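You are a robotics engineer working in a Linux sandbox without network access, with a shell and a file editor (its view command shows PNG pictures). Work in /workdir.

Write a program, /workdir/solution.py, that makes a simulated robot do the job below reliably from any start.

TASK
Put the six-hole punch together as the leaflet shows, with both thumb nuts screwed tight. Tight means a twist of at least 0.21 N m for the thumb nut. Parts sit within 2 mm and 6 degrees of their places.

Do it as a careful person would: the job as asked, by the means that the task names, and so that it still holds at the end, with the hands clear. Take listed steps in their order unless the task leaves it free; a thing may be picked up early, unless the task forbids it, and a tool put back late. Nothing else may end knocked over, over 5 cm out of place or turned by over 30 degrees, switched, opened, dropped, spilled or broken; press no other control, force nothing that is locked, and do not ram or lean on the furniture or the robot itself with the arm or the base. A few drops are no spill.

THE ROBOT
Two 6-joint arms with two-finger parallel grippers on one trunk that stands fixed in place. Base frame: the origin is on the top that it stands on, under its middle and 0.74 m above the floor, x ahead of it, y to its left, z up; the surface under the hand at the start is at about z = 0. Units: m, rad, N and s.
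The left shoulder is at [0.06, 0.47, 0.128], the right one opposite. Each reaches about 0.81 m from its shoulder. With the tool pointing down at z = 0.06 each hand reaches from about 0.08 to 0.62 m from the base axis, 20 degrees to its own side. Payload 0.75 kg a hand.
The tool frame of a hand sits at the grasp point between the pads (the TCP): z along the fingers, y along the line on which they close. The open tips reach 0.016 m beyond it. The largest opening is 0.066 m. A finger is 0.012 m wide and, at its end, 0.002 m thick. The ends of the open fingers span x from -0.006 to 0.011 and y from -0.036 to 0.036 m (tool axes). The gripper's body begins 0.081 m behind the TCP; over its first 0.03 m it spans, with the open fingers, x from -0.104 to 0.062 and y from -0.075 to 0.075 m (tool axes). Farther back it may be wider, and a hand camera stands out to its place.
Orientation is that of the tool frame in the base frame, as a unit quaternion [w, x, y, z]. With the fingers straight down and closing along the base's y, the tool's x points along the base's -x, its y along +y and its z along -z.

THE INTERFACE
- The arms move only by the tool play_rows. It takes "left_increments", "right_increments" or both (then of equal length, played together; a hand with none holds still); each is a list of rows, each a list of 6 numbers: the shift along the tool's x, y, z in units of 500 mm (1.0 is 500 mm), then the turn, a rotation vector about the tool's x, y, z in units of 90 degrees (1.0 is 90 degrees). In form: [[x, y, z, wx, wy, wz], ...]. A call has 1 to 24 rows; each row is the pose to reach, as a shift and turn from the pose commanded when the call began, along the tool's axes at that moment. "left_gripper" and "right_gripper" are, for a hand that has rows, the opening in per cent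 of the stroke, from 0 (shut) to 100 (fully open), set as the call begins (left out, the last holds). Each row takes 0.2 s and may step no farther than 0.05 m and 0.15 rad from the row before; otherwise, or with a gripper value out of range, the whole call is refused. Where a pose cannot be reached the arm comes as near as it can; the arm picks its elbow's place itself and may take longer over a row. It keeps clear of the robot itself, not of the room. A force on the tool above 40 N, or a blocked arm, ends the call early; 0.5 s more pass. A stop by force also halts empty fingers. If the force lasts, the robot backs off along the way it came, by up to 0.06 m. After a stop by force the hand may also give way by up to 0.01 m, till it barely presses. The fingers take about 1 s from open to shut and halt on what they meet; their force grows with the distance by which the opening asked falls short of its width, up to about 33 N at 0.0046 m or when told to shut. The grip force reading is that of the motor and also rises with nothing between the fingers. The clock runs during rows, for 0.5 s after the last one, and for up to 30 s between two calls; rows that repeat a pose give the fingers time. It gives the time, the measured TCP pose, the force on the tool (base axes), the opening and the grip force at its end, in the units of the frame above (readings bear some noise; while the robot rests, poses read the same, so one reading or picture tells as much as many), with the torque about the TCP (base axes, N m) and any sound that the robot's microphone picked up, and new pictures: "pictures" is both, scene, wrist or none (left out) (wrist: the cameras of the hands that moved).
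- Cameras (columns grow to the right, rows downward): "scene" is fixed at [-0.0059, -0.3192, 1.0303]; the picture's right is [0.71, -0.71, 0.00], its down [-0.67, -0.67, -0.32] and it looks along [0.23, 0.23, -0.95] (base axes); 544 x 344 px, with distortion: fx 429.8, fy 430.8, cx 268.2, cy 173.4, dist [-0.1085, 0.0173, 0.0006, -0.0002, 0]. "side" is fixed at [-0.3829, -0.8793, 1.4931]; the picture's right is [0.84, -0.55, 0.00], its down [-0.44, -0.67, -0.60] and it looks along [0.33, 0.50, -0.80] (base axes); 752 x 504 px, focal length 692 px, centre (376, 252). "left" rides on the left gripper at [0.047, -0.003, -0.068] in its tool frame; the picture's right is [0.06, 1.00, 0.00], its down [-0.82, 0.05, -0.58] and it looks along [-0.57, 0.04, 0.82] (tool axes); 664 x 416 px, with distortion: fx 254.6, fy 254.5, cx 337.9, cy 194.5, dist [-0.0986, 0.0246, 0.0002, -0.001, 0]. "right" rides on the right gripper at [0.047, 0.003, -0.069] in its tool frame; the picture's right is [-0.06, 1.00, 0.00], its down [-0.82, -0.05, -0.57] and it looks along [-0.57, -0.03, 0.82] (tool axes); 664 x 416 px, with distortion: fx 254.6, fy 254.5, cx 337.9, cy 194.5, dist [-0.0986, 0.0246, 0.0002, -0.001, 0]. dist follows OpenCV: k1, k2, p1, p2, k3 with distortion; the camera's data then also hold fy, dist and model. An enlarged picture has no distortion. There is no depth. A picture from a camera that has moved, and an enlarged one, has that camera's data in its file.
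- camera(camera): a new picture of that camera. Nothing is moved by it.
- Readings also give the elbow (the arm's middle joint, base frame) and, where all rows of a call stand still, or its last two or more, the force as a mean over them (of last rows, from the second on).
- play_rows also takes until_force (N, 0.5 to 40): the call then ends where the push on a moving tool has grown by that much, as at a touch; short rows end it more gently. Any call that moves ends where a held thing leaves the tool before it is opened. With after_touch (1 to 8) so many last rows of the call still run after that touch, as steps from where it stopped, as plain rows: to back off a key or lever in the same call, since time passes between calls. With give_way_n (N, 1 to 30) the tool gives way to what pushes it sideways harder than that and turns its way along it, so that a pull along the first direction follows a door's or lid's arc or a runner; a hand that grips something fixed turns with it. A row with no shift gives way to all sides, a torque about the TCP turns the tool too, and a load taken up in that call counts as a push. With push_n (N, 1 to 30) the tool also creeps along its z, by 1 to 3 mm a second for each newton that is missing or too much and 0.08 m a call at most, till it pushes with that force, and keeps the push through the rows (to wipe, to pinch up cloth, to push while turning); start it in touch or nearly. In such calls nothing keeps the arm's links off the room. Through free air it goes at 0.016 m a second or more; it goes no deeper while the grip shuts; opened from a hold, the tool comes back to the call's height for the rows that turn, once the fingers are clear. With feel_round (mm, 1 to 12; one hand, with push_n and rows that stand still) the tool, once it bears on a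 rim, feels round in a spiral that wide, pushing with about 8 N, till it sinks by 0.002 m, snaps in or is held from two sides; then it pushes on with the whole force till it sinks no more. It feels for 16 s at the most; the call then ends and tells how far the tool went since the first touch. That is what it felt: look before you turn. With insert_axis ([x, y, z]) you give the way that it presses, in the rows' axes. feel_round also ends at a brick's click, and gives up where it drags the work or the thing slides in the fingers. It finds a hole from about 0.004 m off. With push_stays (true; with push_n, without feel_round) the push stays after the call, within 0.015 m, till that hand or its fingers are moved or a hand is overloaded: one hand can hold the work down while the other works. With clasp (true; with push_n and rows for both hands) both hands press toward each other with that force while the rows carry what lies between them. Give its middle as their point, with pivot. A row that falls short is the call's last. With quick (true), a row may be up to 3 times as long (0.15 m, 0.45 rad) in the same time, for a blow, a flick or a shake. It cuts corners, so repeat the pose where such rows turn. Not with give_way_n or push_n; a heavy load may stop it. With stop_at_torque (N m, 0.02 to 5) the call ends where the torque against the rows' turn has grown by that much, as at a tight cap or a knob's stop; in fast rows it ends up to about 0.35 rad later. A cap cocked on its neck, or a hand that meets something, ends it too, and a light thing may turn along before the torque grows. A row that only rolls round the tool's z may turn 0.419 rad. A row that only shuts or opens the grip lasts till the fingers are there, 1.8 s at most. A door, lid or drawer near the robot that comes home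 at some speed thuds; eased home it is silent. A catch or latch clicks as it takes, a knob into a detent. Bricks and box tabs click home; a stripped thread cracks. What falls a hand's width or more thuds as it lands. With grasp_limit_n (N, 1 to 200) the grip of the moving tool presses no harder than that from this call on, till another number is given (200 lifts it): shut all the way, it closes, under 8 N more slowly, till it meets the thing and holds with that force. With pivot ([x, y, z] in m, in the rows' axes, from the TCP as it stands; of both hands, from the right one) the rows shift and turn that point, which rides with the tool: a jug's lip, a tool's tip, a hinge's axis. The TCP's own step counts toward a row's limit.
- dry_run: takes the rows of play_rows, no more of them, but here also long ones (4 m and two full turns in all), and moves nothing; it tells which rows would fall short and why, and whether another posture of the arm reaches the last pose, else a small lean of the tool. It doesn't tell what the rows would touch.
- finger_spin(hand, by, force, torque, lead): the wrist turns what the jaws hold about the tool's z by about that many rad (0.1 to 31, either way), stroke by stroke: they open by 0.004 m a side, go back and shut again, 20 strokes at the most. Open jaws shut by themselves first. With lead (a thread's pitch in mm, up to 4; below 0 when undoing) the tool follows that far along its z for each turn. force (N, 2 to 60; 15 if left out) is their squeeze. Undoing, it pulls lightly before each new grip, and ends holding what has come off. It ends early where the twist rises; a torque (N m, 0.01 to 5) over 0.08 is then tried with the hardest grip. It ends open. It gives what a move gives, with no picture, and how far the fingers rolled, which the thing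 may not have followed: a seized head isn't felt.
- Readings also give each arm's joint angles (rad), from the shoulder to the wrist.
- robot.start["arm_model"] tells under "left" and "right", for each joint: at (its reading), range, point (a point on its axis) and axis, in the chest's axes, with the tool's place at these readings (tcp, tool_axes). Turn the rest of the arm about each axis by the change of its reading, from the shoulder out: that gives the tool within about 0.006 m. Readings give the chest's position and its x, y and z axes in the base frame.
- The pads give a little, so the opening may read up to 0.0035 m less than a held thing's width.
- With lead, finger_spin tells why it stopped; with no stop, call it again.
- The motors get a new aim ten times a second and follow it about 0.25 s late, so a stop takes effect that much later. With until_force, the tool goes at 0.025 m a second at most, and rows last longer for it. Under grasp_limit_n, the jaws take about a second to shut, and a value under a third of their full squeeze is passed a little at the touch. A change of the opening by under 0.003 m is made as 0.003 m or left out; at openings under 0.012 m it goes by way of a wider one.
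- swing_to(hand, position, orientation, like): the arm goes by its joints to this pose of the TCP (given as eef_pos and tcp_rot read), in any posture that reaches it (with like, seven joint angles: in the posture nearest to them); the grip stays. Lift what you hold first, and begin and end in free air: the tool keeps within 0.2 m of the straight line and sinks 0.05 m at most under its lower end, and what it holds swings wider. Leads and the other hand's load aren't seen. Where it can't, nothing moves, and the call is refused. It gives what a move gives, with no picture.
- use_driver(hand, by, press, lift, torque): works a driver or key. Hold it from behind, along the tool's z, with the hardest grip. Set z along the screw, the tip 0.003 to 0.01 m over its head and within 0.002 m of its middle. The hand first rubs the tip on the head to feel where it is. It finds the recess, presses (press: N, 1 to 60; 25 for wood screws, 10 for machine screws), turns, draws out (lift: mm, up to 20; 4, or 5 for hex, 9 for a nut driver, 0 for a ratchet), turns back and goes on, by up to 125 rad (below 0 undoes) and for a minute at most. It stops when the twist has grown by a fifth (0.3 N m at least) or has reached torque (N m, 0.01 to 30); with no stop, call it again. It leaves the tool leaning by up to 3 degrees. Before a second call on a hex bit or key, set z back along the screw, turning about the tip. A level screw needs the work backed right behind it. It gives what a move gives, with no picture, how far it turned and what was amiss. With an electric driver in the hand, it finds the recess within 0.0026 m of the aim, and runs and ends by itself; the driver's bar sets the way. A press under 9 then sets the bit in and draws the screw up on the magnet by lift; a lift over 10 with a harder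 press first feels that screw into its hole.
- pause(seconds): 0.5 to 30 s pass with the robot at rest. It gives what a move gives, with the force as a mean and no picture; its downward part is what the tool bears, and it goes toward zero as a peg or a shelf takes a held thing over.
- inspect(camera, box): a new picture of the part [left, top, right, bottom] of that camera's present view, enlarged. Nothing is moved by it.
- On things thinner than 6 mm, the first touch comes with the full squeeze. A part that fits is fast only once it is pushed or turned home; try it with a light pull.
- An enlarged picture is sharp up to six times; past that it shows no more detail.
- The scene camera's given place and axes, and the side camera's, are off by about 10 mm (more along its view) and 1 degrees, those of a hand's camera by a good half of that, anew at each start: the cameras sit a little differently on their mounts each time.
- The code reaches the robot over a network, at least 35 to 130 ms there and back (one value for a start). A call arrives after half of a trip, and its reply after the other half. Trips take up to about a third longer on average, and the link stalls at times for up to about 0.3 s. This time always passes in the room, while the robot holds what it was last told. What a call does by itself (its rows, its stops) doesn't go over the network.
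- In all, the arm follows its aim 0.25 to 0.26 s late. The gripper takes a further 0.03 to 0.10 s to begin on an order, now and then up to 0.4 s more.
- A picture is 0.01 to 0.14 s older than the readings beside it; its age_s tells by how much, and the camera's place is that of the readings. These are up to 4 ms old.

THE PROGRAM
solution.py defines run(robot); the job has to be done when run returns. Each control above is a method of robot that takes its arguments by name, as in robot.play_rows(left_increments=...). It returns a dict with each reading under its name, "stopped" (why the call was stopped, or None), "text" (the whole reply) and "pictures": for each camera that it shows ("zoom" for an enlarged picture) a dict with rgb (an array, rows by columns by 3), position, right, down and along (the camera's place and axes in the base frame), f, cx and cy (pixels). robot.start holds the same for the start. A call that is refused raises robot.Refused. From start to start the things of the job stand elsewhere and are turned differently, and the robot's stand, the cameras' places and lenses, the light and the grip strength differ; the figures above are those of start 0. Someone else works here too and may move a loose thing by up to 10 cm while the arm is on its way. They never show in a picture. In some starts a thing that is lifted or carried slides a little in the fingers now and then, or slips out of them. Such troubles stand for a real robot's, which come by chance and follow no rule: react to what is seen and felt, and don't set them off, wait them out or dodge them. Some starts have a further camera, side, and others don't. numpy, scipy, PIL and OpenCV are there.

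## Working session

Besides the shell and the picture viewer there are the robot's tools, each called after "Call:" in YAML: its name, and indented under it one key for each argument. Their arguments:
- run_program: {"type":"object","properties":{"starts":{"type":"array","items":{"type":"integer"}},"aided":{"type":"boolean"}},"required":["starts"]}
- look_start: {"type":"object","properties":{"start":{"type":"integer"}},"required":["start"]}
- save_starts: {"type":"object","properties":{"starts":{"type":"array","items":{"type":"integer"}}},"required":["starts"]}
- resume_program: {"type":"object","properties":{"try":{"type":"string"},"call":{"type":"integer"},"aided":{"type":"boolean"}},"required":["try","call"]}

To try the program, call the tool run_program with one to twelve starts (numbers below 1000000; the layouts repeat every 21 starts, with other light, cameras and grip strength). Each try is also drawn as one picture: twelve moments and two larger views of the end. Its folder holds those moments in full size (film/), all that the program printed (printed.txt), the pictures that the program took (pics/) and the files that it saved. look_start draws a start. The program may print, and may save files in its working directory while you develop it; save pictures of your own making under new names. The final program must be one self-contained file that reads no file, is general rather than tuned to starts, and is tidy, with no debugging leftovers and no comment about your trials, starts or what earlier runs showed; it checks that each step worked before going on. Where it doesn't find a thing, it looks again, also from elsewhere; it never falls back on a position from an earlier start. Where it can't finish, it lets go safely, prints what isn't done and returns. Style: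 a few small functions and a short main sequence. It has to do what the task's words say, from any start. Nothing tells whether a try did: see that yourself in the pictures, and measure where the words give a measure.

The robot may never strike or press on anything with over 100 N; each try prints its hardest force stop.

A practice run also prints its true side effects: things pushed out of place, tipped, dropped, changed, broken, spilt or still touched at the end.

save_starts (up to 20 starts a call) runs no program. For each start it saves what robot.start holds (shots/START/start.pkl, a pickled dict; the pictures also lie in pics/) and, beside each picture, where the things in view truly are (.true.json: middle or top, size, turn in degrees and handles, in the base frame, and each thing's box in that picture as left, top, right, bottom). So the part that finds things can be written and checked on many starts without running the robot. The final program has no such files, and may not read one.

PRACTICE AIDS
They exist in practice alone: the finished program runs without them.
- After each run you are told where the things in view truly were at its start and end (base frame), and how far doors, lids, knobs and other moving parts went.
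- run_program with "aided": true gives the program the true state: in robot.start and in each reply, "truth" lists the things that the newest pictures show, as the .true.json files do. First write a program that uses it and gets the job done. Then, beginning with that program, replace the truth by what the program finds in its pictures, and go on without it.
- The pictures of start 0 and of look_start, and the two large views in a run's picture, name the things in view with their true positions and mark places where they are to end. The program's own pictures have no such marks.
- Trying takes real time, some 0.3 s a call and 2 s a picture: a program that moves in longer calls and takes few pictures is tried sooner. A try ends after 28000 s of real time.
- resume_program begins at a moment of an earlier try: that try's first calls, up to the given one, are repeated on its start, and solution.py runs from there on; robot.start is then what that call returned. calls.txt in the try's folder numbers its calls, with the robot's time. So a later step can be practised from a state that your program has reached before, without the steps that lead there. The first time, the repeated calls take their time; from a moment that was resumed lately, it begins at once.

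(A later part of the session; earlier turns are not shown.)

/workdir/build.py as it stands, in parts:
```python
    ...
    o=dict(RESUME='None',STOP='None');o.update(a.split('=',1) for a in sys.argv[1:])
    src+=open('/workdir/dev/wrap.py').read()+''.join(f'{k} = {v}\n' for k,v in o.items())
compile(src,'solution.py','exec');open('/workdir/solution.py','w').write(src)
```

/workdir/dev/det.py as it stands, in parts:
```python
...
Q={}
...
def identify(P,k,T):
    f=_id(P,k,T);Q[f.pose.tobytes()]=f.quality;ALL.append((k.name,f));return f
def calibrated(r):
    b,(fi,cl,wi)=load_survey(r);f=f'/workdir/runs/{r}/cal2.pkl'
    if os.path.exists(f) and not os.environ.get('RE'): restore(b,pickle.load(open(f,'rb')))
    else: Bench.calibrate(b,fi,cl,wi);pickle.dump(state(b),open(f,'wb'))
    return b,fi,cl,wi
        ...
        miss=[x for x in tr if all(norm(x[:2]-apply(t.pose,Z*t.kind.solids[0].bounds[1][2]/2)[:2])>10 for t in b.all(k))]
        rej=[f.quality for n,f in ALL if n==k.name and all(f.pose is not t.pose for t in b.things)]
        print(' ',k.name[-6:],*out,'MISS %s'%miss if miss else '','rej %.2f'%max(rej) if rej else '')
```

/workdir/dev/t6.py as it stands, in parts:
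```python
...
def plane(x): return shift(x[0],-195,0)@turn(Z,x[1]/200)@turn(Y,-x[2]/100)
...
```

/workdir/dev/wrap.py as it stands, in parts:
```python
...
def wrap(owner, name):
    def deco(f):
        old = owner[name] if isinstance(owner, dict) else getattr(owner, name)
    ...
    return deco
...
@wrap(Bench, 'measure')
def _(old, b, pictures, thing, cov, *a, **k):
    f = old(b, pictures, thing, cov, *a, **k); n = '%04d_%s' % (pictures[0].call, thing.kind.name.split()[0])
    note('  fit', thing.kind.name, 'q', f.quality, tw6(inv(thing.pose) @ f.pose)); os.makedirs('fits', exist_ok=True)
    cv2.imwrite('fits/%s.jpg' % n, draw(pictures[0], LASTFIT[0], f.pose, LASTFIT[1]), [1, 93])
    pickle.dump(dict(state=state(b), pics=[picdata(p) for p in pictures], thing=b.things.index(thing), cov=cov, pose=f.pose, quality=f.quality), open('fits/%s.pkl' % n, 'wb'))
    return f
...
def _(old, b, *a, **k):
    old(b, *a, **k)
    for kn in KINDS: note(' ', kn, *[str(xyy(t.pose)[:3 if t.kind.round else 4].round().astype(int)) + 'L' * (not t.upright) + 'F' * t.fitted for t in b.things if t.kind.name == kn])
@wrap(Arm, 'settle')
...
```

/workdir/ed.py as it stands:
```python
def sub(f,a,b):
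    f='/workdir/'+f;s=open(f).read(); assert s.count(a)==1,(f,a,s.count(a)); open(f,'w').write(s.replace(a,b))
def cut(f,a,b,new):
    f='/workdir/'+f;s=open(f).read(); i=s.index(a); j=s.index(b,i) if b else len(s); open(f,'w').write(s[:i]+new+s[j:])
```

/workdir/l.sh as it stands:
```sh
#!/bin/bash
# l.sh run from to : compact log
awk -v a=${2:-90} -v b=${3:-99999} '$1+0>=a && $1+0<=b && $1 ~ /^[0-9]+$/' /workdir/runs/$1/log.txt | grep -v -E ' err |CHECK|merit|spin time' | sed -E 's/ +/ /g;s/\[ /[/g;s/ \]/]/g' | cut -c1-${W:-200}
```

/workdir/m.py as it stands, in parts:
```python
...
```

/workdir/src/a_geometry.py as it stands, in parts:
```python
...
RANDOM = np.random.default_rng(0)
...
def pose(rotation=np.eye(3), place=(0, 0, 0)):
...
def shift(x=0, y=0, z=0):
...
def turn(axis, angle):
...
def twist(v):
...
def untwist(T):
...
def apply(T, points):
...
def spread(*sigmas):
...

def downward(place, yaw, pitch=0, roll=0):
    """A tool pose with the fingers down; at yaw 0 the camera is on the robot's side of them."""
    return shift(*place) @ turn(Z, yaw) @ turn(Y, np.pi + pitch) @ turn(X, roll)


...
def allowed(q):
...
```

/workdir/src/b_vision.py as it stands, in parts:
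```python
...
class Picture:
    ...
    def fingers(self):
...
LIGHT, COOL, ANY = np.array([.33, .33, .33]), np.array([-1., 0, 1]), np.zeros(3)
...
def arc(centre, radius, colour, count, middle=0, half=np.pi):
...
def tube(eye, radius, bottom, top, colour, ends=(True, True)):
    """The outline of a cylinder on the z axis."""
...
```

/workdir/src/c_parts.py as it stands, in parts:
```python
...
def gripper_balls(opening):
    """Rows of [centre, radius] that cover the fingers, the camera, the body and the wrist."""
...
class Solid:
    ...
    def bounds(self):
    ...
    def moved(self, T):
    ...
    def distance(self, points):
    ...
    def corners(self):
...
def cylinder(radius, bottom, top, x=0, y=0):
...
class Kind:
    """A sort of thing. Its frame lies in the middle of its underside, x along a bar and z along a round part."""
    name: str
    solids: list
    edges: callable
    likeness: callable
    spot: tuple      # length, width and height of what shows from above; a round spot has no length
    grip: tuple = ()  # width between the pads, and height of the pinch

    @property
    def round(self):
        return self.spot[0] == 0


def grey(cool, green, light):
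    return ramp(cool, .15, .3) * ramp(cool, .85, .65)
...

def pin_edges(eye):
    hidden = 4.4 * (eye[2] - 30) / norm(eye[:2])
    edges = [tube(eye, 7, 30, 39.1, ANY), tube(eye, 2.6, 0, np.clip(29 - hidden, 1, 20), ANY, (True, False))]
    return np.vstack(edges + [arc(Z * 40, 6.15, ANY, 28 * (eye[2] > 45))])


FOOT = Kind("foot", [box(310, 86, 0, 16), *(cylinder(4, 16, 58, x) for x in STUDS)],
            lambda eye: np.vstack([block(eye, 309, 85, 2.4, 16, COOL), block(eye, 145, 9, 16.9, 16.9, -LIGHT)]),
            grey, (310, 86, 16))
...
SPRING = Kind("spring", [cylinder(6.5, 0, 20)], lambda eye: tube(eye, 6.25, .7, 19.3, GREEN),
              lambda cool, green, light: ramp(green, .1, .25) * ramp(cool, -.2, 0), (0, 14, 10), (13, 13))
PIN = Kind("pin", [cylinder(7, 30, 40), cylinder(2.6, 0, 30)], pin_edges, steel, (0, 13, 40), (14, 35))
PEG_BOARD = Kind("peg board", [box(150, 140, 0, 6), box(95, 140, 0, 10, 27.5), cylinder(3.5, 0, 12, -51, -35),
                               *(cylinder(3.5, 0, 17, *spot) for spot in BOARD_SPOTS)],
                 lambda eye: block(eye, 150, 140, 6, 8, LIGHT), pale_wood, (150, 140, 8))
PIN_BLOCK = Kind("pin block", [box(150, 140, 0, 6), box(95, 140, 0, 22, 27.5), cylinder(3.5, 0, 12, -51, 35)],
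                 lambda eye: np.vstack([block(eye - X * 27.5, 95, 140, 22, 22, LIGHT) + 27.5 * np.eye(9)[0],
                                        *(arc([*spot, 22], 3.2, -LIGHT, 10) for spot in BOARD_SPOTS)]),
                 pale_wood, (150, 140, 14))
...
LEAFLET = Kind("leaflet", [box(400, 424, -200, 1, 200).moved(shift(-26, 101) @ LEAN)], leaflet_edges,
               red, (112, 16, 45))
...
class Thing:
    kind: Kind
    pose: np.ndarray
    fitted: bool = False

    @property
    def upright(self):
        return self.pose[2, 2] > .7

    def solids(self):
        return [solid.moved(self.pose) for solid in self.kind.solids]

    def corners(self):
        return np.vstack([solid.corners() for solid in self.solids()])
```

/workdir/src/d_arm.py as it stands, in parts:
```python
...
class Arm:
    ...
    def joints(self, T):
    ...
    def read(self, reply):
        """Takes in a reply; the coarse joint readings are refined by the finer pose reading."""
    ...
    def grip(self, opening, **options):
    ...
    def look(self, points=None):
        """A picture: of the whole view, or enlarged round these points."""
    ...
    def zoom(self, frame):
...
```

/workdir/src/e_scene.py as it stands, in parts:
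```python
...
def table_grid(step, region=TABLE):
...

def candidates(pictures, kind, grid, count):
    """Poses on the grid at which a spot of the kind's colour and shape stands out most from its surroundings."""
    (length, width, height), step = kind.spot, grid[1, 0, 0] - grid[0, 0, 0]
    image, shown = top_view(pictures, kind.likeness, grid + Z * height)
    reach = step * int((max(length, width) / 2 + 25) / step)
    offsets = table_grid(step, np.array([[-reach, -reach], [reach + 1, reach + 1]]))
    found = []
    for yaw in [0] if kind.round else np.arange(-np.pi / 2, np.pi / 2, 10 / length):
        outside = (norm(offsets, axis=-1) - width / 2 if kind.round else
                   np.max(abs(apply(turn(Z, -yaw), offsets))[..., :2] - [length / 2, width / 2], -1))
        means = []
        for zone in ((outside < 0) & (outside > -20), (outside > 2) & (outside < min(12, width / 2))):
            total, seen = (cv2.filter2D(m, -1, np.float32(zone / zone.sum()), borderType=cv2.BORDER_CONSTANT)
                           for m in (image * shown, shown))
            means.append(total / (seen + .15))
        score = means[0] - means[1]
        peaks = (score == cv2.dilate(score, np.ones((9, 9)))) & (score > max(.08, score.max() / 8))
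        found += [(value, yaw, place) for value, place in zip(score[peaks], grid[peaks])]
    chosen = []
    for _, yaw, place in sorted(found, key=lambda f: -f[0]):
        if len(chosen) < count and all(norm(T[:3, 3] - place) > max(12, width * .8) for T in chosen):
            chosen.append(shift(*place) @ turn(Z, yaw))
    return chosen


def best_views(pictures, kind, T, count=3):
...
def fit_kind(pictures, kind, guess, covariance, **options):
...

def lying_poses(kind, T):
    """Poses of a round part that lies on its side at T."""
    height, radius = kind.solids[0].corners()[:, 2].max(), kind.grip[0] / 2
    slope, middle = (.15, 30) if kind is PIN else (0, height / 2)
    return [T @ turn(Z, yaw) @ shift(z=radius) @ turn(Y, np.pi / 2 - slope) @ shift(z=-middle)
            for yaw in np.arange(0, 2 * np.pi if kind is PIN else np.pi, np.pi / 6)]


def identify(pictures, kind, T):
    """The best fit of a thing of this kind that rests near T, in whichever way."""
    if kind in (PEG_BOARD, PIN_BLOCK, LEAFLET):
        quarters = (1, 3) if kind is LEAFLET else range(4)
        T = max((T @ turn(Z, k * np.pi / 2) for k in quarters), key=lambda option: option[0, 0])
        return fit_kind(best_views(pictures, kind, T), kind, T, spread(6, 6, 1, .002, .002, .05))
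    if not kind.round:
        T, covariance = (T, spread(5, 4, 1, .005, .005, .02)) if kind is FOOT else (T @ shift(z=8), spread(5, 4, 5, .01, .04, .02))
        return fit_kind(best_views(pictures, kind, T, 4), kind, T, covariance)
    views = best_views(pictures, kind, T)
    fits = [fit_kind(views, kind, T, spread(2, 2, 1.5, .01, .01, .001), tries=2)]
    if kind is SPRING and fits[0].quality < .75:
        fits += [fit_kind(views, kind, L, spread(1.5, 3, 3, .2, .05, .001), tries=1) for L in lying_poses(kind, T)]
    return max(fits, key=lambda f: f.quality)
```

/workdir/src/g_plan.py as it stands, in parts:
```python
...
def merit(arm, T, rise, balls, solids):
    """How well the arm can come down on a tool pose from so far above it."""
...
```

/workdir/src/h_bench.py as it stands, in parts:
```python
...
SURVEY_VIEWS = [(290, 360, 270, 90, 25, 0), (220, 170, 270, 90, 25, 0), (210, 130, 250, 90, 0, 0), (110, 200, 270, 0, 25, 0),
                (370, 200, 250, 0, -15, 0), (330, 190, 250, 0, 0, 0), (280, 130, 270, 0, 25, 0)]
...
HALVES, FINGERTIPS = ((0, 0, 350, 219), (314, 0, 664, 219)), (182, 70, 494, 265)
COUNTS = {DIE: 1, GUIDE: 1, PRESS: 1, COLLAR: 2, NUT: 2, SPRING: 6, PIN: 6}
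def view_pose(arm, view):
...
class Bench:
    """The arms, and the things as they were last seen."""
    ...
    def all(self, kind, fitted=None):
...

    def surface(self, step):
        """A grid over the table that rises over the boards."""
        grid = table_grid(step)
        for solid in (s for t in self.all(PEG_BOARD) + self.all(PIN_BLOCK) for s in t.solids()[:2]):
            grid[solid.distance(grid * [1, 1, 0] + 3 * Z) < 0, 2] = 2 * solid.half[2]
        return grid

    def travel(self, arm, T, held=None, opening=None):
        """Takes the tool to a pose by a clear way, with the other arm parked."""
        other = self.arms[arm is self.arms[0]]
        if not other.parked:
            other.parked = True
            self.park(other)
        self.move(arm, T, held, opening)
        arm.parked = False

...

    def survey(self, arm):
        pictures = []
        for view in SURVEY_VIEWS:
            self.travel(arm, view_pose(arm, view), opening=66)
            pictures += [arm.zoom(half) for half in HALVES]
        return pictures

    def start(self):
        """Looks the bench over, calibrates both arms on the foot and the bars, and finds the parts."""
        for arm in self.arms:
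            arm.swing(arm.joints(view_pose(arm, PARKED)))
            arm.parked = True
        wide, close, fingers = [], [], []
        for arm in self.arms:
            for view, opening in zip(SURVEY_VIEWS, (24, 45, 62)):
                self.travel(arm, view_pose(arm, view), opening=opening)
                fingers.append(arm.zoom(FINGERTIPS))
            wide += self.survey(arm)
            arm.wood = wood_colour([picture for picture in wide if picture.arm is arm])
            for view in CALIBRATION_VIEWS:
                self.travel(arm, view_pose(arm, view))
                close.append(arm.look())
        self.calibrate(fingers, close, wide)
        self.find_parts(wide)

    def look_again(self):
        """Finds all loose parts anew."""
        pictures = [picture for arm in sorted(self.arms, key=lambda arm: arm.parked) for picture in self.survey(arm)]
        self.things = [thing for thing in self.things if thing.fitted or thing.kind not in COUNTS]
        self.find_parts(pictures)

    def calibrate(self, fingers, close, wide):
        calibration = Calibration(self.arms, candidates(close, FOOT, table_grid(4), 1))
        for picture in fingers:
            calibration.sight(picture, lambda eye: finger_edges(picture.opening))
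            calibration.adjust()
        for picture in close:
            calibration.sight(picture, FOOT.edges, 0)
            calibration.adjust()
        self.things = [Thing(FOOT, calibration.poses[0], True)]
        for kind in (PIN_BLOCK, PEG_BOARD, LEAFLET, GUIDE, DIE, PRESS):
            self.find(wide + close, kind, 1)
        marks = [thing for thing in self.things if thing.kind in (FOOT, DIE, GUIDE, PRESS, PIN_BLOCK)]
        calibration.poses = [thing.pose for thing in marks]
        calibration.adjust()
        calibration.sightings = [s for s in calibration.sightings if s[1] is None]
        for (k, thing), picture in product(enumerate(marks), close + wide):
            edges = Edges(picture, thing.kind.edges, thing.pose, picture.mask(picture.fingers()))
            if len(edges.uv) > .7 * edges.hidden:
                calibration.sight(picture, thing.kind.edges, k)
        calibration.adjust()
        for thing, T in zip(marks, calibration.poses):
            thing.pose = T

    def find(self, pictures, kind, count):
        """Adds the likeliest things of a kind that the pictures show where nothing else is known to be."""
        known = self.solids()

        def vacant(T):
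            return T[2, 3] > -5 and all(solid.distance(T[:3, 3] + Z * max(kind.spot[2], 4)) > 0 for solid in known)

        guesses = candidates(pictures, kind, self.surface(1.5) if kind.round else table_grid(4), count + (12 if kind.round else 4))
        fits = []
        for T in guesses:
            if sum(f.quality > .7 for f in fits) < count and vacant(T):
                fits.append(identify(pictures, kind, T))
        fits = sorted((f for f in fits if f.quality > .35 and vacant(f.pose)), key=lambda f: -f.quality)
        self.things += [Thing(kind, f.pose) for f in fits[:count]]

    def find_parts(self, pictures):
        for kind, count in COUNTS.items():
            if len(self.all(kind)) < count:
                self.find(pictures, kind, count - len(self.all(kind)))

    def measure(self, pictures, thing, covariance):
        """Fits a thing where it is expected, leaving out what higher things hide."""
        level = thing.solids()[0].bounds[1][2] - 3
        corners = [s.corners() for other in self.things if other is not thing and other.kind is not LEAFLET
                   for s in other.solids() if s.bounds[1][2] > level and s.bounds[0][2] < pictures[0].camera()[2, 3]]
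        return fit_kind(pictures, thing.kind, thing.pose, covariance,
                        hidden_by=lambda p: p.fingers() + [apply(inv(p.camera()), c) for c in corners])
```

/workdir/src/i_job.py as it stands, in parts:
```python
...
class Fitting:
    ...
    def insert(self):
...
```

```bash
cd /workdir; for r in 011_start1 011_start7; do echo == $r; W=170 ./l.sh $r 90 270; done
```

```text
== 011_start1
 90 PLAN die plate left pick [291.6 46.2 11.9 -90.5] pitch 0 seat [0. 180.] open 42 0s
 93 fit die plate q 0.94 [-0.17 -0.04 0.21 -0.07 0.65 1.51]
 96 settle 1 [-0.45 0.14 -0.41] [6. 1. 1.]
 97 grip 0 29.8 28.8
 100 fit die plate q 0.88 [0.06 -0.01 0.08 -0.46 -0.38 -0.95]
 100 fit foot q 0.79 [0.62 0.01 0.68 -0.11 -0.34 -0.6]
 103 settle 2 [0.18 0.21 -0.02] [4. -0. 1.]
 105 fit die plate q 0.87 [0.05 0.02 -0.02 -0.05 -11.32 0.28]
 105 at [-0.5 0.3 52.8 0.1 -1. -1.9] [0.9, -5.6, -2.5]
 107 fit die plate q 0.88 [-0.01 -0. 0.08 -0.32 -0.9 0.74]
 107 at [0.8 -0.2 42.4 0.1 4.7 0.] [0.1, -0.9, -2.4]
 109 fit die plate q 0.89 [0.06 0.01 -0.03 -0.31 -0.05 1.06]
 109 at [-0.1 -0.5 33.7 0. -4.1 -1.4] [0.5, -2.2, -6.2]
 111 fit die plate q 0.9 [0.01 -0.02 0.1 0.29 -3.43 0.91]
 111 at [0.1 -0.4 15. 0.1 -0.8 -1.2] [-0.6, 1.9, -3.5]
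 112 grip 35 34.7 0.0
 114 fit die plate q 0.93 [0.14 -0.22 -0.84 3.29 -1.27 -1.3]
 115 PLAN spacer collar right pick [78.6 -211.3 -0.5 90.] pitch 0 seat [-126. -15.] open 34 1s
 118 fit spacer collar q 0.85 [-0.13 -0.09 -0.02 -0.1 0.02 -0.]
 120 settle 0 [-0.77 0.79 0.21] [2. 1. 1.]
 121 grip 0 20.6 29.0
 125 fit spacer collar q 0.76 [-0.24 0.05 0.05 -0.34 7.64 0.]
 125 fit foot q 0.87 [-0.8 0.14 0.45 -0.18 0.32 -0.75]
 127 settle 1 [0.15 0.12 0.04] [-7. 0. 2.]
 128 at [0. 0. 54.7 0.1 -13.5 -1.] [0.8, 2.0, 1.1]
 129 at [0.4 -0.2 39.3 -0.1 -0.4 0.] [0.5, 0.9, -0.1]
 130 at [0.5 -0.3 21.8 -0.1 -2.4 0.1] [0.4, 0.5, -0.1]
 131 grip 27 26.5 0.1
 133 fit spacer collar q 0.79 [0.52 -0.47 -0.76 0.5 0.9 0.]
 134 PLAN spacer collar left pick [488.5 283.3 2.4 -15.] pitch 0 seat [126. -165.] open 34 0s
 137 fit spacer collar q 0.88 [0.75 0.84 -1.74 -0.06 0.25 0.]
 142 settle 3 [-0.09 -0.11 -0.3] [-0. -1. -1.]
 143 grip 0 19.9 28.4
 147 fit spacer collar q 0.67 [-0.1 -0.03 -0.11 -0.03 0.5 0.]
 147 fit foot q 0.86 [-0.26 -0.2 0.69 -0.14 -0.19 1.85]
 149 settle 1 [-0.24 -0.22 -0.06] [8. 1. -1.]
 150 at [-0.7 -0.5 55.4 0. -17.2 1.8] [-0.4, 0.5, 0.4]
 151 at [0.1 0.1 39.5 0. -0.6 -0.9] [0.3, 1.0, -0.7]
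 152 at [0.5 -0.1 21.8 0. 0.5 -1.4] [-1.2, 0.7, 0.0]
 153 grip 27 26.7 0.1
 155 fit spacer collar q 0.56 [-0.21 0.23 -0.75 -0.01 3.3 -0.]
 156 PLAN guide bar left pick [349.6 45.7 11.7 89.5] pitch 20 seat [0. 180.] open 37 0s
 159 fit guide bar q 0.69 [-0.08 0.15 0.27 -0.07 1.31 0.74]
 161 settle 0 [-0.52 0.51 -0.75] [2. 0. -5.]
 162 grip 0 29.8 28.8
 166 fit guide bar q 0.62 [-0.43 0.1 0.03 0.04 -2.88 0.73]
 166 fit foot q 0.81 [0.97 -0.01 0.53 -0.13 -0.31 -1.35]
 169 settle 2 [-0.04 -0.18 -0.] [-1. -2. -2.]
 171 fit guide bar q 0.62 [-0. 0.01 -0.04 0.3 0.7 0.16]
 171 at [-0.4 -0.2 51.3 0. -12.7 0.4] [0.0, 2.9, -4.7]
 173 fit guide bar q 0.63 [0.74 -0. -0.19 0.37 -50.53 -2.32]
 173 at [1. -0.3 36.6 0. 48.3 -1.7] [0.4, 0.3, -3.8]
 175 fit guide bar q 0.67 [0.09 0.01 -0.35 0.34 -5.05 0.1]
 175 at [0.3 -0.6 33.6 0. -0.9 0.7] [1.4, -5.8, -1.7]
 177 fit guide bar q 0.66 [-0.03 0.01 0.13 0.19 -3.55 -0.22]
 177 at [0.1 0.3 28.5 -0.1 7. -1.5] [-0.4, 2.4, -2.8]
 178 grip 35 34.8 0.0
 180 fit guide bar q 0.82 [0.16 0.27 -1.01 4.38 -0.43 -1.1]
 181 PLAN thumb nut left pick [277.7 414.1 0.5 -15.] pitch 0 seat [126. 180.] open 40 0s
 183 fit thumb nut q 0.43 [-1.57 -0.08 1.2 0.36 -0.18 -0.]
 187 settle 2 [0.05 -0.34 0.98] [-2. -6. 5.]
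 188 grip 0 26.4 29.5
 192 fit thumb nut q 0.41 [1.88 0.03 -2.43 0.15 12.62 -0.]
 192 fit thumb nut q 0.44 [1.28 0.25 1.35 8.83 -161.15 -0.08]
 192 fit foot q 0.85 [-0.78 -0.32 0.68 -0.41 -1.05 1.28]
 196 settle 3 [0. -0.18 -0.04] [4. -0. -3.]
 197 at [-0.3 -0.4 55. -0.1 -12. -1.9] [0.0, -1.7, 0.4]
 198 ! finger_spin None ['fingers rolled: 2.618', 'strokes: 4']
 200 fit thumb nut q 0.38 [3.44 0.51 7.14 8.89 0.43 -0.]
 200 nut [128.7 1.2 52.9 50.4 284. -126.1] [124.7 -1.8 64.5 -130.6 -133.9 -144.3]
 211 settle 7 [0.35 0.19 0.07] [-12. 15. -147.]
 212 ! finger_spin the jaws are shut, and hold nothing ['fingers rolled: 0.0', 'strokes: 0', 'stopped: the jaws are shut, and hold nothing']
 214 fit thumb nut q 0.0 [-0. 0. 0. -0. -0. -0.]
 214 nut [125.5 0.4 53.1 171.3 16.5 -17.4] [123.7 0.4 72.8 -8.6 138.2 -26.]
 215 settle 0 [0.48 -0. 0.26] [-2. 0. 1.]
 216 ! finger_spin the jaws are shut, and hold nothing ['fingers rolled: 0.0', 'strokes: 0', 'stopped: the jaws are shut, and hold nothing']
 218 fit thumb nut q 0.0 [-0. 0. 0. -0. -0. -0.]
 218 nut [126.1 -0.5 53.4 -179.9 2.8 -0.1] [124. -0.4 73.1 0.3 151.7 -8.7]
 219 settle 0 [-0.42 0.33 0.2] [1. 0. 1.]
 220 ! finger_spin the jaws are shut, and hold nothing ['fingers rolled: 0.0', 'strokes: 0', 'stopped: the jaws are shut, and hold nothing']
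 222 fit thumb nut q 0.0 [0. -0. 0. -0. 0. -0.]
 222 nut [126.4 0.3 53.9 -179.9 -1. -0.1] [124.2 0.4 73.5 0.3 155.4 -8.6]
 223 settle 0 [0.39 0.23 0.11] [1. 0. 1.]
 224 ! finger_spin the jaws are shut, and hold nothing ['fingers rolled: 0.0', 'strokes: 0', 'stopped: the jaws are shut, and hold nothing']
 226 fit thumb nut q 0.0 [0. 0. 0. -0. 0. -0.]
 226 nut [126. -0.4 54.4 -180. -0.5 -0.5] [123.9 -0.3 74.1 0.3 154.9 -9.]
 227 settle 0 [0.3 -0.08 0.1] [0. 1. 0.]
 228 ! finger_spin the jaws are shut, and hold nothing ['fingers rolled: 0.0', 'strokes: 0', 'stopped: the jaws are shut, and hold nothing']
 230 fit thumb nut q 0.0 [0. 0. -0. 0. -0. 0.]
 230 nut [126. -0.3 54.5 -180. 1. -0.8] [123.9 -0.2 74.2 0.3 153.4 -9.3]
 232 settle 1 [0.16 -0.28 0.09] [-1. -3. 3.]
 233 grip 33 33.0 0.0
 235 fit thumb nut q 0.02 [0.42 2.19 1.99 -9.47 1.82 -0.]
 236 PLAN thumb nut right pick [371.9 -230.1 0.5 15.] pitch 0 seat [-126. 0.] open 40 0s
 239 fit thumb nut q 0.51 [-1.42 -0.21 1.57 -0.01 0.05 0.]
 243 settle 2 [-0.75 -0.33 0.52] [-3. -1. -2.]
 244 grip 0 26.4 29.1
 248 fit thumb nut q 0.43 [2.9 0.32 -3.84 0.53 36.56 -0.]
 248 fit thumb nut q 0.48 [4.15 0.05 -4.91 8.12 -20.15 -0.02]
 248 fit foot q 0.18 [0.23 -10.19 -0.08 0.06 -0.42 -18.97]
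 248 Traceback (most recent call last):
 248 END
== 011_start7
 90 PLAN die plate left pick [288.4 40.8 11.4 -90.7] pitch 0 seat [0. 0.] open 42 0s
 93 fit die plate q 0.94 [0.13 0.07 0.03 -0.02 0.04 0.29]
 95 settle 0 [0.33 0.54 0.43] [-0. -3. 2.]
 96 grip 0 29.8 30.9
 99 fit die plate q 0.83 [0.28 -0. -0.03 -0.21 -5.51 2.09]
 99 fit foot q 0.79 [-0.62 0.01 0.32 -0.14 0.14 0.13]
 101 settle 1 [-0.33 0.12 0.02] [5. -1. -0.]
 103 fit die plate q 0.88 [0.06 -0. -0. -0.14 -11.92 0.63]
 103 at [0. -0.5 54.3 0. -0.1 0.2] [0.6, -4.0, -1.2]
 105 fit die plate q 0.86 [-0.04 0.01 0.22 -0.09 1.38 2.04]
 105 at [0.3 -0.2 42.4 0. 0.3 -0.9] [0.4, -0.7, 7.6]
 107 fit die plate q 0.88 [-0.15 -0.01 0.45 0.08 7.28 2.13]
 107 at [0.5 -0.6 35.9 0. -6.6 -2.1] [-0.3, -3.8, -5.7]
 109 fit die plate q 0.88 [-0.01 0.01 0.03 0.43 -1.15 -0.3]
 109 at [0.3 0. 15.2 -0.1 -1.4 -0.8] [0.6, -1.5, -1.0]
 110 grip 35 34.7 0.0
 112 fit die plate q 0.93 [0.17 0.08 -0.65 -1.03 0.58 -1.53]
 113 PLAN spacer collar left pick [475.7 102. -0.8 15.] pitch 0 seat [-126. 15.] open 34 1s
 116 fit spacer collar q 0.88 [0.04 -0.13 0.13 0.13 0.13 0.]
 118 settle 0 [-0.54 0.44 0.58] [2. 1. 1.]
 119 grip 0 19.5 31.0
 123 fit spacer collar q 0.75 [-0.08 -0.08 0.72 0.16 11.3 -0.]
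 123 fit foot q 0.88 [1.02 -0.18 0.34 0.16 -0.42 -0.16]
 127 settle 3 [0.15 0.12 0.09] [9. 5. 1.]
 128 at [-0.6 0. 54.8 0.1 -20.9 -1.8] [-0.9, 0.8, -0.5]
 129 at [0.1 0.1 40.1 0. -2.2 2.] [-0.9, 0.6, -1.1]
 130 at [0.2 0.1 23. 0. 5.4 1.9] [-0.4, -0.3, 0.9]
 131 grip 27 26.6 0.0
 133 fit spacer collar q 0.4 [0.04 0.22 -0.48 0.86 1.18 -0.]
 134 PLAN spacer collar right pick [155.5 -370.6 -0.7 45.] pitch 10 seat [126. 150.] open 34 0s
 137 fit spacer collar q 0.87 [-0.1 0.59 0.2 0.04 0.01 0.]
 139 settle 0 [0.24 0.45 0.68] [2. -5. 2.]
 140 grip 0 20.8 30.8
 144 fit spacer collar q 0.84 [-0.02 0.07 -0.1 -0.44 4.8 -0.]
 144 fit foot q 0.59 [0.06 -0.2 0.31 0.07 -0.39 0.85]
 147 settle 2 [0.09 -0.22 0.03] [-6. 2. -1.]
 148 at [-0.2 0.1 55. -0.1 -10.9 -0.5] [-0.6, -0.5, 1.1]
 149 at [1. 0.4 39.4 0. 5.3 -0.2] [1.1, 2.5, 1.1]
 150 at [0.3 0. 22.3 -0.1 1.5 1.6] [0.5, 0.2, -0.4]
 151 grip 27 26.9 0.0
 153 fit spacer collar q 0.56 [0.3 -0.3 -0.56 -0.73 2.39 -0.]
 154 PLAN guide bar left pick [346.4 40.1 10.9 89.3] pitch 20 seat [0. 0.] open 37 0s
 158 fit guide bar q 0.75 [0.1 0.24 -0.21 -0.07 -2.24 -0.12]
 162 settle 2 [0.53 0.72 0.27] [3. -4. -8.]
 163 grip 0 29.8 30.5
 167 fit guide bar q 0.6 [-0.46 0.08 0.52 -0.97 1.98 -0.22]
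 167 fit foot q 0.81 [-0.9 0.57 0.39 -0.04 0.39 0.45]
 170 settle 2 [0.35 -0.04 -0.] [2. 2. 1.]
 172 fit guide bar q 0.62 [-0. 0. 0.04 -0.88 -2.3 -0.56]
 172 at [-0.3 0.1 52. 0. -11.5 -4.8] [0.2, 2.0, -4.5]
 174 fit guide bar q 0.61 [0.09 -0.03 0.1 -0.31 -2.08 -1.14]
 174 at [0.7 0.7 42.5 -0.1 2.2 4.4] [2.0, -2.2, 1.7]
 176 fit guide bar q 0.59 [-0.05 -0. -0.01 -0.57 3.31 -0.99]
 176 at [0.6 0.7 42.4 -0.1 2.7 -3.] [0.6, -1.8, 4.7]
 178 fit guide bar q 0.64 [0.02 -0.02 0.21 -0.26 -2.92 -0.43]
 178 at [0.1 -0.4 37.7 0. -0.5 -2.8] [-0.6, 1.0, -2.9]
 180 fit guide bar q 0.65 [0.17 0. -0.16 0.23 -2.29 0.1]
 180 at [0.9 -0.2 28.9 0. 0.6 -1.4] [1.4, -4.6, 4.5]
 181 grip 35 34.7 0.1
 183 fit guide bar q 0.72 [1.11 -0.16 -1.07 3.91 -2.04 -1.14]
 184 PLAN thumb nut left pick [-14.5 173.9 0.1 -105.] pitch 0 seat [-126. 0.] open 40 0s
 187 fit thumb nut q 0.51 [-1.01 0.49 1.31 0.12 -0.09 -0.]
 190 settle 1 [0.03 -0.8 0.96] [-2. 1. -4.]
 191 grip 0 26.9 31.3
 195 fit thumb nut q 0.41 [2.05 0.14 -2.08 0.3 11.72 -0.]
 195 fit thumb nut q 0.46 [1.43 0.31 0.76 17.19 -125.21 -0.05]
 195 fit foot q 0.85 [0.87 -0.19 0.1 -0. 2.18 -0.57]
 198 settle 2 [0.29 -0.02 0.08] [4. 2. -1.]
 199 at [-0.2 0.2 55.1 0. -11.7 -4.1] [0.7, 0.1, -0.4]
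 200 ! finger_spin the twist at the wrist rose to the torque asked for ['fingers rolled: 5.079', 'strokes: 4', 'stopped: the twist at the wrist rose to the torque asked f
 202 fit thumb nut q 0.34 [-2.95 0.16 3.69 1.02 -1.6 0.]
 202 nut [-127.3 -0.3 50.5 -55.9 61.2 -107.1] [-123.8 -2.6 67.1 122.9 61.4 -124.6]
 205 settle 1 [-0.08 0.29 -0.66] [-0. -1. 2.]
 206 ! finger_spin None ['fingers rolled: 2.897', 'strokes: 4']
 208 fit thumb nut q 0.38 [1.97 -2.73 7.22 -5.39 1.81 0.]
 208 nut [-127.4 1.7 49.3 -161.6 239.7 -34.2] [-123.4 -0.3 61.7 17.8 -121.3 -44.2]
 216 ! play_rows stopped in row 4 (left hand): the force on the tool passed its limit at 41 N (the readings are from after the stop); the commanded pose is now the measur
 217 Traceback (most recent call last):
 217 END
```

```bash
cd /workdir; grep -l "PLAN spring" runs/011*/log.txt; W=150 ./l.sh 011_start2 260 9999 | grep -v -E 'grip|settle' | sed -n '/PLAN spring/,$p' | head -70; ls runs/011_start2/fits | grep spring | grep jpg | tr '\n' ' '
```

```text
runs/011_start5/log.txt
```

```bash
cd /workdir; W=150 ./l.sh 011_start5 200 9999 | grep -v -E 'grip' | sed -n '/PLAN spring/,$p' | cut -c1-110 | head -80; ./m.py 4 .5 $(ls runs/011_start5/fits/*spring.jpg | head -12)
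```

```text
 327 PLAN spring left pick [284.6 333.5 11. -30.] pitch 0 seat [-63.5 0.] open 25 1s
 330 fit spring q 0.76 [0.14 0.39 -2.23 0.47 -0.31 0.]
 333 settle 1 [0.72 -0.5 0.7] [-1. 1. -4.]
 338 fit spring q 0.44 [0.55 0.11 -0.42 -0.45 -14.4 -0.]
 338 fit spring q 0.44 [0.38 0.12 0.35 -3.45 -33.6 -0.02]
 338 fit guide bar q 0.87 [0.18 0.79 -1.36 0.08 1.06 0.99]
 342 settle 3 [0.12 -0.16 0.15] [9. 5. 1.]
 343 at [-0.6 0.3 13.9 0.1 -13.5 -8.8] [0.2, 2.1, -0.5]
 344 at [0.1 1.2 13.8 0. 6. 6.6] [0.3, 1.1, 1.0]
 345 at [0.1 0.4 11.5 -0.2 3.5 -1.8] [-0.4, 1.7, -0.5]
 345 at [0.1 0.4 11.5 -0.2 3.5 -1.8] [-0.4, 1.7, -0.5]
 348 fit spring q 0.78 [-0.01 0.9 0.01 5.41 4.75 0.]
 349 PLAN spring left pick [371. 255.1 -0.7 -30.] pitch 0 seat [-44.5 0.] open 25 1s
 351 fit spring q 0.82 [1.15 0.07 -1.25 -0.96 -0.8 -0.]
 355 settle 2 [0.24 0.03 -0.08] [4. 7. 1.]
 360 fit spring q 0.59 [0.29 0.24 -0.08 -0.85 -15.91 -0.]
 360 fit guide bar q 0.89 [1.01 -0.26 -1.34 0.05 2.09 0.42]
 363 settle 2 [-0.03 -0.06 0.19] [14. 6. -9.]
 364 at [-0.3 1. 12.5 -0.5 -16.8 -9.5] [-1.1, 1.4, 1.8]
 365 at [0.4 1. 12.5 0. 9.1 2.9] [-0.3, 0.6, 0.0]
 366 at [0. 0.8 10. 0.1 -3. -1.6] [-1.1, -0.7, 1.2]
 366 at [0. 0.8 10. 0.1 -3. -1.6] [-1.1, -0.7, 1.2]
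 369 fit spring q 0.71 [-1.41 0.67 0.18 12.61 3.68 0.01]
 370 PLAN spring left pick [61.3 113.5 -1.6 -45.] pitch 0 seat [-25.5 0.] open 25 1s
 372 fit spring q 0.84 [0.55 -0.08 -0.22 0.33 0.15 0.]
 375 settle 1 [-0.09 -0.14 0.89] [3. 3. -5.]
 380 fit spring q 0.59 [-0.1 0.27 0.2 -0.87 0.83 0.]
 380 fit guide bar q 0.85 [-0.9 0.07 -1.32 0.02 1.34 0.76]
 382 settle 1 [0.2 0.1 0.14] [10. 4. -2.]
 383 at [-1.2 0.2 11.3 -0.2 -18.3 -7.6] [-0.1, 2.0, -1.1]
 383 at [-1.2 0.2 11.3 -0.2 -18.3 -7.6] [-0.1, 2.0, -1.1]
 386 fit spring q 0.73 [-1.22 0.54 0.53 10.19 -6.63 0.]
 387 PLAN spring left pick [-38. 218.5 -1.5 -105.] pitch 10 seat [63.5 165.] open 25 0s
 389 fit spring q 0.84 [0.47 0.37 -0.84 1.17 -0.57 -0.]
 395 settle 4 [0.49 -0.6 0.34] [3. 8. -9.]
 401 fit spring q 0.43 [0.09 -0.04 0.23 -1.25 1.9 -0.]
 401 fit spring q 0.6 [-0.18 -0.05 1.31 -15.32 -12.16 -0.07]
 401 fit guide bar q 0.78 [-0.81 -0.34 -0.92 0.05 0.67 -2.82]
 407 settle 5 [-0.19 0.16 0.03] [8. 4. -5.]
 408 at [0.6 0.1 10.8 -0.3 12.3 12.8] [0.4, -0.7, 0.5]
 408 at [0.6 0.1 10.8 -0.3 12.3 12.8] [0.4, -0.7, 0.5]
 411 fit spring q 0.67 [-0.71 -1.04 2.02 -47.48 40.39 0.14]
 412 PLAN spring left pick [398. 360.1 0.6 -15.] pitch 0 seat [44.5 0.] open 25 0s
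 414 fit spring q 0.8 [1.11 0.29 -1.05 -0.14 -0.43 -0.]
 417 settle 1 [0.43 -0.42 -0.1] [3. 1. 2.]
 422 fit spring q 0.41 [0.08 0.08 1.23 -0.51 22. -0.]
 422 fit spring q 0.41 [0.21 0.1 0.68 -1.57 42.2 -0.]
 422 fit guide bar q 0.68 [0.7 0.18 -0.94 -0.03 0.31 1.93]
 430 settle 7 [-0.27 -0. 0.14] [15. 1. -6.]
 431 at [-0.9 0.6 13.2 -0.3 -19.9 -3.8] [-1.1, 4.1, -0.5]
 432 at [-0.6 1. 11.2 0.1 1.8 3.6] [0.7, 1.5, -1.4]
 432 at [-0.6 1. 11.2 0.1 1.8 3.6] [0.7, 1.5, -1.4]
 435 fit spring q 0.65 [-0.88 0.49 0.79 -1.5 -11.04 -0.]
 436 PLAN spring left pick [459.8 274.6 -1.2 -30.] pitch 0 seat [25.5 0.] open 25 0s
 438 fit spring q 0.75 [0.9 0.04 0.22 0.24 -0.63 0.]
 441 settle 1 [0.43 0.31 0.66] [3. 6. -1.]
 446 fit spring q 0.36 [0.6 0.21 0.6 -0.14 2.02 0.]
 446 fit spring q 0.36 [0.48 0.2 0.95 -0.54 3.16 -0.]
 446 fit guide bar q 0.64 [0.33 0.16 -0.74 -0.03 0.16 -0.18]
 449 settle 2 [0.26 -0.23 0.08] [9. 2. -2.]
 450 at [-0.5 0.6 10.6 -0.2 -16.8 -5.3] [-0.9, -0.9, -0.2]
 450 at [-0.5 0.6 10.6 -0.2 -16.8 -5.3] [-0.9, -0.9, -0.2]
 453 fit spring q 0.69 [-0.85 0.44 0.27 1.06 -20.06 -0.01]
 454 PLAN pin right pick [35.6 -247.7 -0. 105.] pitch 0 seat [63.5 180.] open 26 0s
 457 fit pin q 0.4 [-0.7 0.57 0.13 0.04 -0.11 0.]
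 460 settle 1 [0.08 -0.48 0.68] [0. -0. -2.]
 466 fit pin q 0.42 [-0.63 -0.01 0.63 0.28 -15.86 -0.]
 466 fit pin q 0.14 [5.55 0.07 2.28 0.68 111.52 0.06]
 466 Traceback (most recent call last):
 466 END
```

View /workdir/v/a.png

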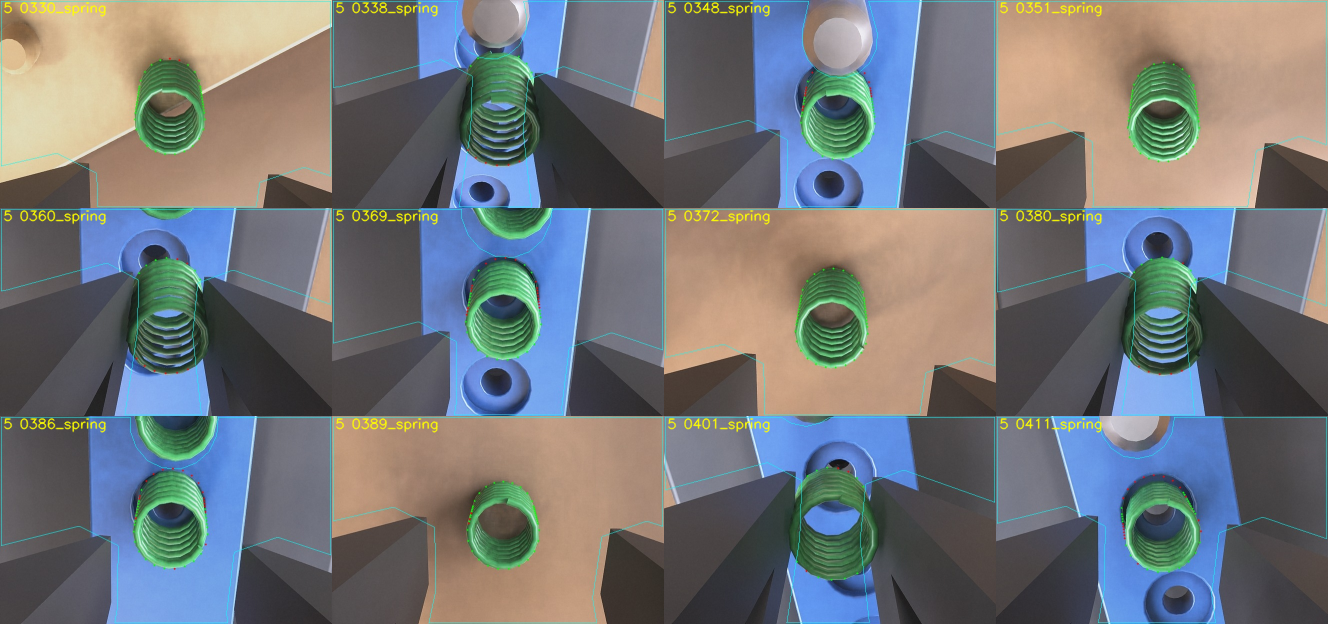

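```bash
cd /workdir; cp -r src src_ctx3; cat > /tmp/e1.py <<'EOF'
import sys; sys.path.insert(0,'/workdir')
from ed import *
cut('src/c_parts.py','def pin_edges','FOOT = ','''def pin_edges(eye):
    shank, shoulder = 29.5 - max(0, eye[2] - 30) / norm(eye[:2]) * np.array([4.6, 3.2])
    return np.vstack([tube(eye, 7, 30, 39.1, ANY), arc(Z * 40, 6.15, ANY, 28 * (eye[2] > 45)),
                      tube(eye, 2.6, 0, np.clip(shank, 1, 20), ANY, (True, False)),
                      tube(eye, 4, 23, max(shoulder, 23), ANY, (False, False))])


''')
sub('src/c_parts.py','''    fitted: bool = False

''','''    quality: float = 1
    fitted: bool = False
    tight: bool = False

''')
sub('src/c_parts.py','''    def solids(self):
        return [solid''','''    @property
    def middle(self):
        return apply(self.pose, Z * self.kind.solids[0].bounds[1][2] / 2)

    def solids(self):
        return [solid''')
sub('src/e_scene.py','''def candidates(pictures, kind, grid, count):''','''def candidates(pictures, kind, grid, count, lying=False):''')
sub('src/e_scene.py','''grid + Z * height)''','''grid + Z * (10 if lying else height))''')
cut('src/e_scene.py','def lying_poses',None,'''def identify(pictures, kind, T):
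    """The best fit of a thing of this kind that stands near T."""
    if kind in (PEG_BOARD, PIN_BLOCK, LEAFLET):
        quarters = (1, 3) if kind is LEAFLET else range(4)
        T = max((T @ turn(Z, k * np.pi / 2) for k in quarters), key=lambda option: option[0, 0])
        return fit_kind(best_views(pictures, kind, T), kind, T, spread(6, 6, 1, .002, .002, .05))
    if kind.round:
        return fit_kind(best_views(pictures, kind, T), kind, T, spread(2, 2, 1.5, .01, .01, .001), tries=2)
    T, doubt = (T, spread(5, 4, 1, .005, .005, .02)) if kind is FOOT else (T @ shift(z=8), spread(5, 4, 5, .01, .04, .02))
    return fit_kind(best_views(pictures, kind, T, 4), kind, T, doubt)


def identify_lying(pictures, kind, T):
    """The best fit of a spring that lies at T, or of a pin whose head lies there."""
    slope, middle, sweep = (.15, 33, 2 * np.pi) if kind is PIN else (0, 10, np.pi)
    poses = [T @ turn(Z, yaw) @ shift(z=kind.grip[0] / 2) @ turn(Y, np.pi / 2 - slope) @ shift(z=-middle)
             for yaw in np.arange(0, sweep, np.pi / 6)]
    views, doubt = best_views(pictures, kind, poses[0]), about(Z * middle, spread(1, 2.5, 2.5, .2, .02, .001))
    return max((fit_kind(views, kind, L, doubt, tries=1) for L in poses), key=lambda f: f.quality)


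''')
sub('src/a_geometry.py','''def downward(''','''def about(point, covariance):
    """The covariance of a twist, given that of one whose turns are about this point."""
    lever = np.eye(6)
    lever[:3, 3:] = np.cross(point, np.eye(3)).T
    return lever @ covariance @ lever.T


def downward(''')
cut('src/h_bench.py','    def surface','    def travel','''    def surface(self, step):
        """A grid over the table that rises over the boards, the foot and the bars."""
        grid = table_grid(step)
        for solid in (s for t in self.things if t.kind is not LEAFLET for s in t.solids() if not s.radius):
            top = solid.frame[2, 3] + solid.half[2]
            grid[(solid.distance(grid * [1, 1, 0] + Z * solid.frame[2, 3]) < 0) & (grid[..., 2] < top), 2] = top
        return grid

''')
cut('src/h_bench.py','    def survey','    def start','''    def survey(self, arm, variation=0):
        pictures = []
        for view in SURVEY_VIEWS:
            T = view_pose(arm, view + variation * RANDOM.uniform(-1, 1, 6) * [25, 25, 0, 20, 4, 4])
            self.travel(arm, T if allowed(arm.joints(T)) else view_pose(arm, view), opening=66)
            pictures += [arm.zoom(half) for half in HALVES]
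        return pictures

    def close_views(self, place):
        """Pictures of a place from close by, from sides that are picked anew each time."""
        balls, solids, pictures = gripper_balls(66) + [0, 0, 0, 25], self.solids(), []
        views = [(arm, downward(place, yaw, pitch) @ shift(84, 0, -125)) for arm in self.arms
                 for yaw, pitch in RANDOM.uniform((0, -.3), (2 * np.pi, .4), (24, 2))]
        views = sorted(((merit(*view, 0, balls, solids), *view) for view in views), key=lambda view: -view[0])
        for _, arm, T in sorted((view for view in views[:12:4] if view[0] > -6), key=lambda view: view[1].parked):
            self.travel(arm, T, opening=66)
            pictures.append(arm.look(cylinder(70, 0, 20).moved(shift(*place)).corners()))
        return pictures

''')
cut('src/h_bench.py','    def look_again','    def calibrate','''    def look_again(self, place):
        """Finds the foot, the boards and all loose parts anew, with a close look round this place."""
        pictures = self.close_views(place)
        for arm in sorted(self.arms, key=lambda arm: arm.parked):
            pictures += self.survey(arm, variation=1)
        foot = self.things[0].pose
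        fits = [identify(pictures, FOOT, T) for T in [foot, *candidates(pictures, FOOT, table_grid(4), 2)]]
        found = max(fits, key=lambda f: f.quality).pose
        self.shift_punch(found @ turn(Z, np.pi * (found[:3, 0] @ foot[:3, 0] < 0)) @ inv(foot))
        self.things = [thing for thing in self.things if thing.fitted or thing.kind is LEAFLET]
        for kind in (PIN_BLOCK, PEG_BOARD):
            self.find(pictures, kind, 1)
        self.find_parts(pictures)

    def shift_punch(self, change):
        """Moves what is put together so far by the part of this change that lies in the table's plane."""
        foot = self.things[0].pose
        change = foot @ twist(untwist(inv(foot) @ change @ foot) * [1, 1, 0, 0, 0, 1]) @ inv(foot)
        for thing in self.things:
            if thing.fitted:
                thing.pose = change @ thing.pose

''')
sub('src/h_bench.py','Thing(FOOT, calibration.poses[0], True)','Thing(FOOT, calibration.poses[0], fitted=True)')
cut('src/h_bench.py','    def find(self',None,'''    def find(self, pictures, kind, count):
        """Adds the likeliest things of a kind that the pictures show where nothing else is known to be."""
        known, found = self.solids(), []

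        def vacant(point, others):
            return (all(solid.distance(point) > 0 for solid in known)
                    and all(norm((point - other.middle)[:2]) > 11 for other in others))

        grid = self.surface(1.5) if kind.round else table_grid(4)
        for lying in (False, True) if kind in (SPRING, PIN) else (False,):
            for T in candidates(pictures, kind, grid, count + (12 if kind.round else 4), lying):
                sure = [thing for thing in found if thing.quality > SURE]
                if len(sure) < count and vacant(T[:3, 3] + Z * (10 if lying else kind.spot[2]), sure):
                    result = (identify_lying if lying else identify)(pictures, kind, T)
                    found.append(Thing(kind, result.pose, result.quality))
        chosen = []
        for thing in sorted(found, key=lambda thing: -thing.quality):
            if thing.quality > .35 and thing.pose[2, 3] > -5 and vacant(thing.middle, chosen):
                chosen.append(thing)
        self.things += chosen[:count]

    def find_parts(self, pictures):
        """Finds the parts that aren't known, and again after a closer look at the doubtful ones."""
        known = list(self.things)
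        for again in (False, True):
            doubtful = [thing for thing in self.things if thing not in known and thing.quality < SURE]
            for thing in doubtful:
                pictures = pictures + self.close_views(thing.middle)
            self.things = [thing for thing in self.things if thing not in doubtful]
            for kind, count in COUNTS.items():
                if len(self.all(kind)) < count and (doubtful or not again):
                    self.find(pictures, kind, count - len(self.all(kind)))

    def measure(self, picture, thing, doubt, held=False):
        """Fits a thing where it is expected, leaving out what the fingers and higher things hide."""
        camera, level = picture.camera(), thing.solids()[0].bounds[1][2] - 3
        outlines = [apply(inv(camera), s.corners()) for other in self.things if other is not thing and other.kind is not LEAFLET
                    for s in other.solids() if s.bounds[1][2] > level and s.bounds[0][2] < camera[2, 3]]
        outlines += [] if held else picture.fingers()
        return fit_kind([picture], thing.kind, thing.pose, doubt, hidden_by=lambda _: outlines)


''')
sub('src/h_bench.py','''PIN: 6}
''','''PIN: 6}
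SURE = .6
''')
sub('dev/wrap.py','''def _(old, b, pictures, thing, cov, *a, **k):
    f = old(b, pictures, thing, cov, *a, **k); n''','''def _(old, b, picture, thing, cov, *a, **k):
    pictures = [picture]; f = old(b, picture, thing, cov, *a, **k); n''')
sub('dev/wrap.py',"cov=cov, pose=f.pose","cov=cov, k=k, pose=f.pose")
sub('dev/wrap.py',"+ 'L' * (not t.upright) + 'F' * t.fitted for","+ 'L' * (not t.upright) + 'F' * t.fitted + '%d' % (100 * t.quality) for")
EOF
python3 /tmp/e1.py; python3 build.py
python3 - <<'EOF'
s=open('/workdir/dev/det.py').read()
s=s.replace("ALL=[]\nif","""_il=identify_lying
def identify_lying(P,k,T):
    f=_il(P,k,T);Q[f.pose.tobytes()]=f.quality;ALL.append((k.name,f));return f
Bench.close_views=lambda b,p:[]
ALL=[]
if""").replace("all(f.pose is not t.pose for t in b.things)","all(norm(Thing(k,f.pose).middle-t.middle)>11 for t in b.things)")
open('/workdir/dev/det.py','w').write(s)
EOF
export OMP_NUM_THREADS=1; (python3 dev/det.py 009_start0 009_start3 009_start9 009_start16 010_start0 > v/d1.txt 2>&1 & python3 dev/det.py 010_start1 010_start2 010_start5 010_start7 010_start10 > v/d2.txt 2>&1; wait); cat v/d1.txt v/d2.txt | grep -v -E 'collar|nut' | sed -E 's/\[[-0-9,]*\]//g'
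```

```text
== 009_start0 0s 12s
  spring 0.93 0.91 0.83 0.83 0.81 0.58  
  pin 0.78 0.70 0.67@39,-265,0 0.63 0.62 0.62  rej 0.10
== 009_start3 0s 12s
  spring 0.88 0.87 0.87 0.85 0.73 0.43L  
  pin 0.76 0.76 0.76 0.69 0.67@341,-292,0 0.63  
== 009_start9 0s 9s
  spring 0.94 0.94 0.93 0.89 0.89 0.72  
  pin 0.77@348,-331,1 0.77 0.73 0.72 0.68 0.64  rej 0.26
== 009_start16 0s 10s
  spring 0.94 0.94 0.84 0.76 0.74 0.72  
  pin 0.81L 0.81@76,-134,1 0.77 0.74 0.72 0.61  rej 0.41
== 010_start0 0s 8s
  spring 0.94 0.93 0.87 0.87 0.84 0.61  
  pin 0.77 0.73 0.72 0.69 0.67@39,-265,0 0.66  rej 0.11
== 010_start1 0s 32s
  spring 0.91 0.90 0.81 0.69 0.63 0.55  
  pin 0.78 0.73@368,-163,1 0.70 0.67 0.66 MISS [array([ 387., -125.,   20.])] rej 0.60
== 010_start2 0s 8s
  spring 0.94 0.94 0.89 0.88 0.84 0.80  
  pin 0.87 0.80 0.77 0.77@102,-68,0 0.76 0.74  
== 010_start5 0s 38s
  spring 0.86 0.83 0.81 0.81 0.77 0.71  
  pin 0.72 0.69@357,-339,0 0.67 0.67 0.65 0.59  rej 0.47
== 010_start7 0s 8s
  spring 0.93 0.92 0.91 0.87 0.84 0.78  
  pin 0.74 0.68 0.67 0.64 0.64@49,-83,0 0.64  
== 010_start10 0s 41s
  spring 0.94 0.86 0.80 0.76 0.69 0.46  
  pin 0.75 0.73 0.68 0.67@160,-118,1 0.66 0.57  rej 0.48
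```

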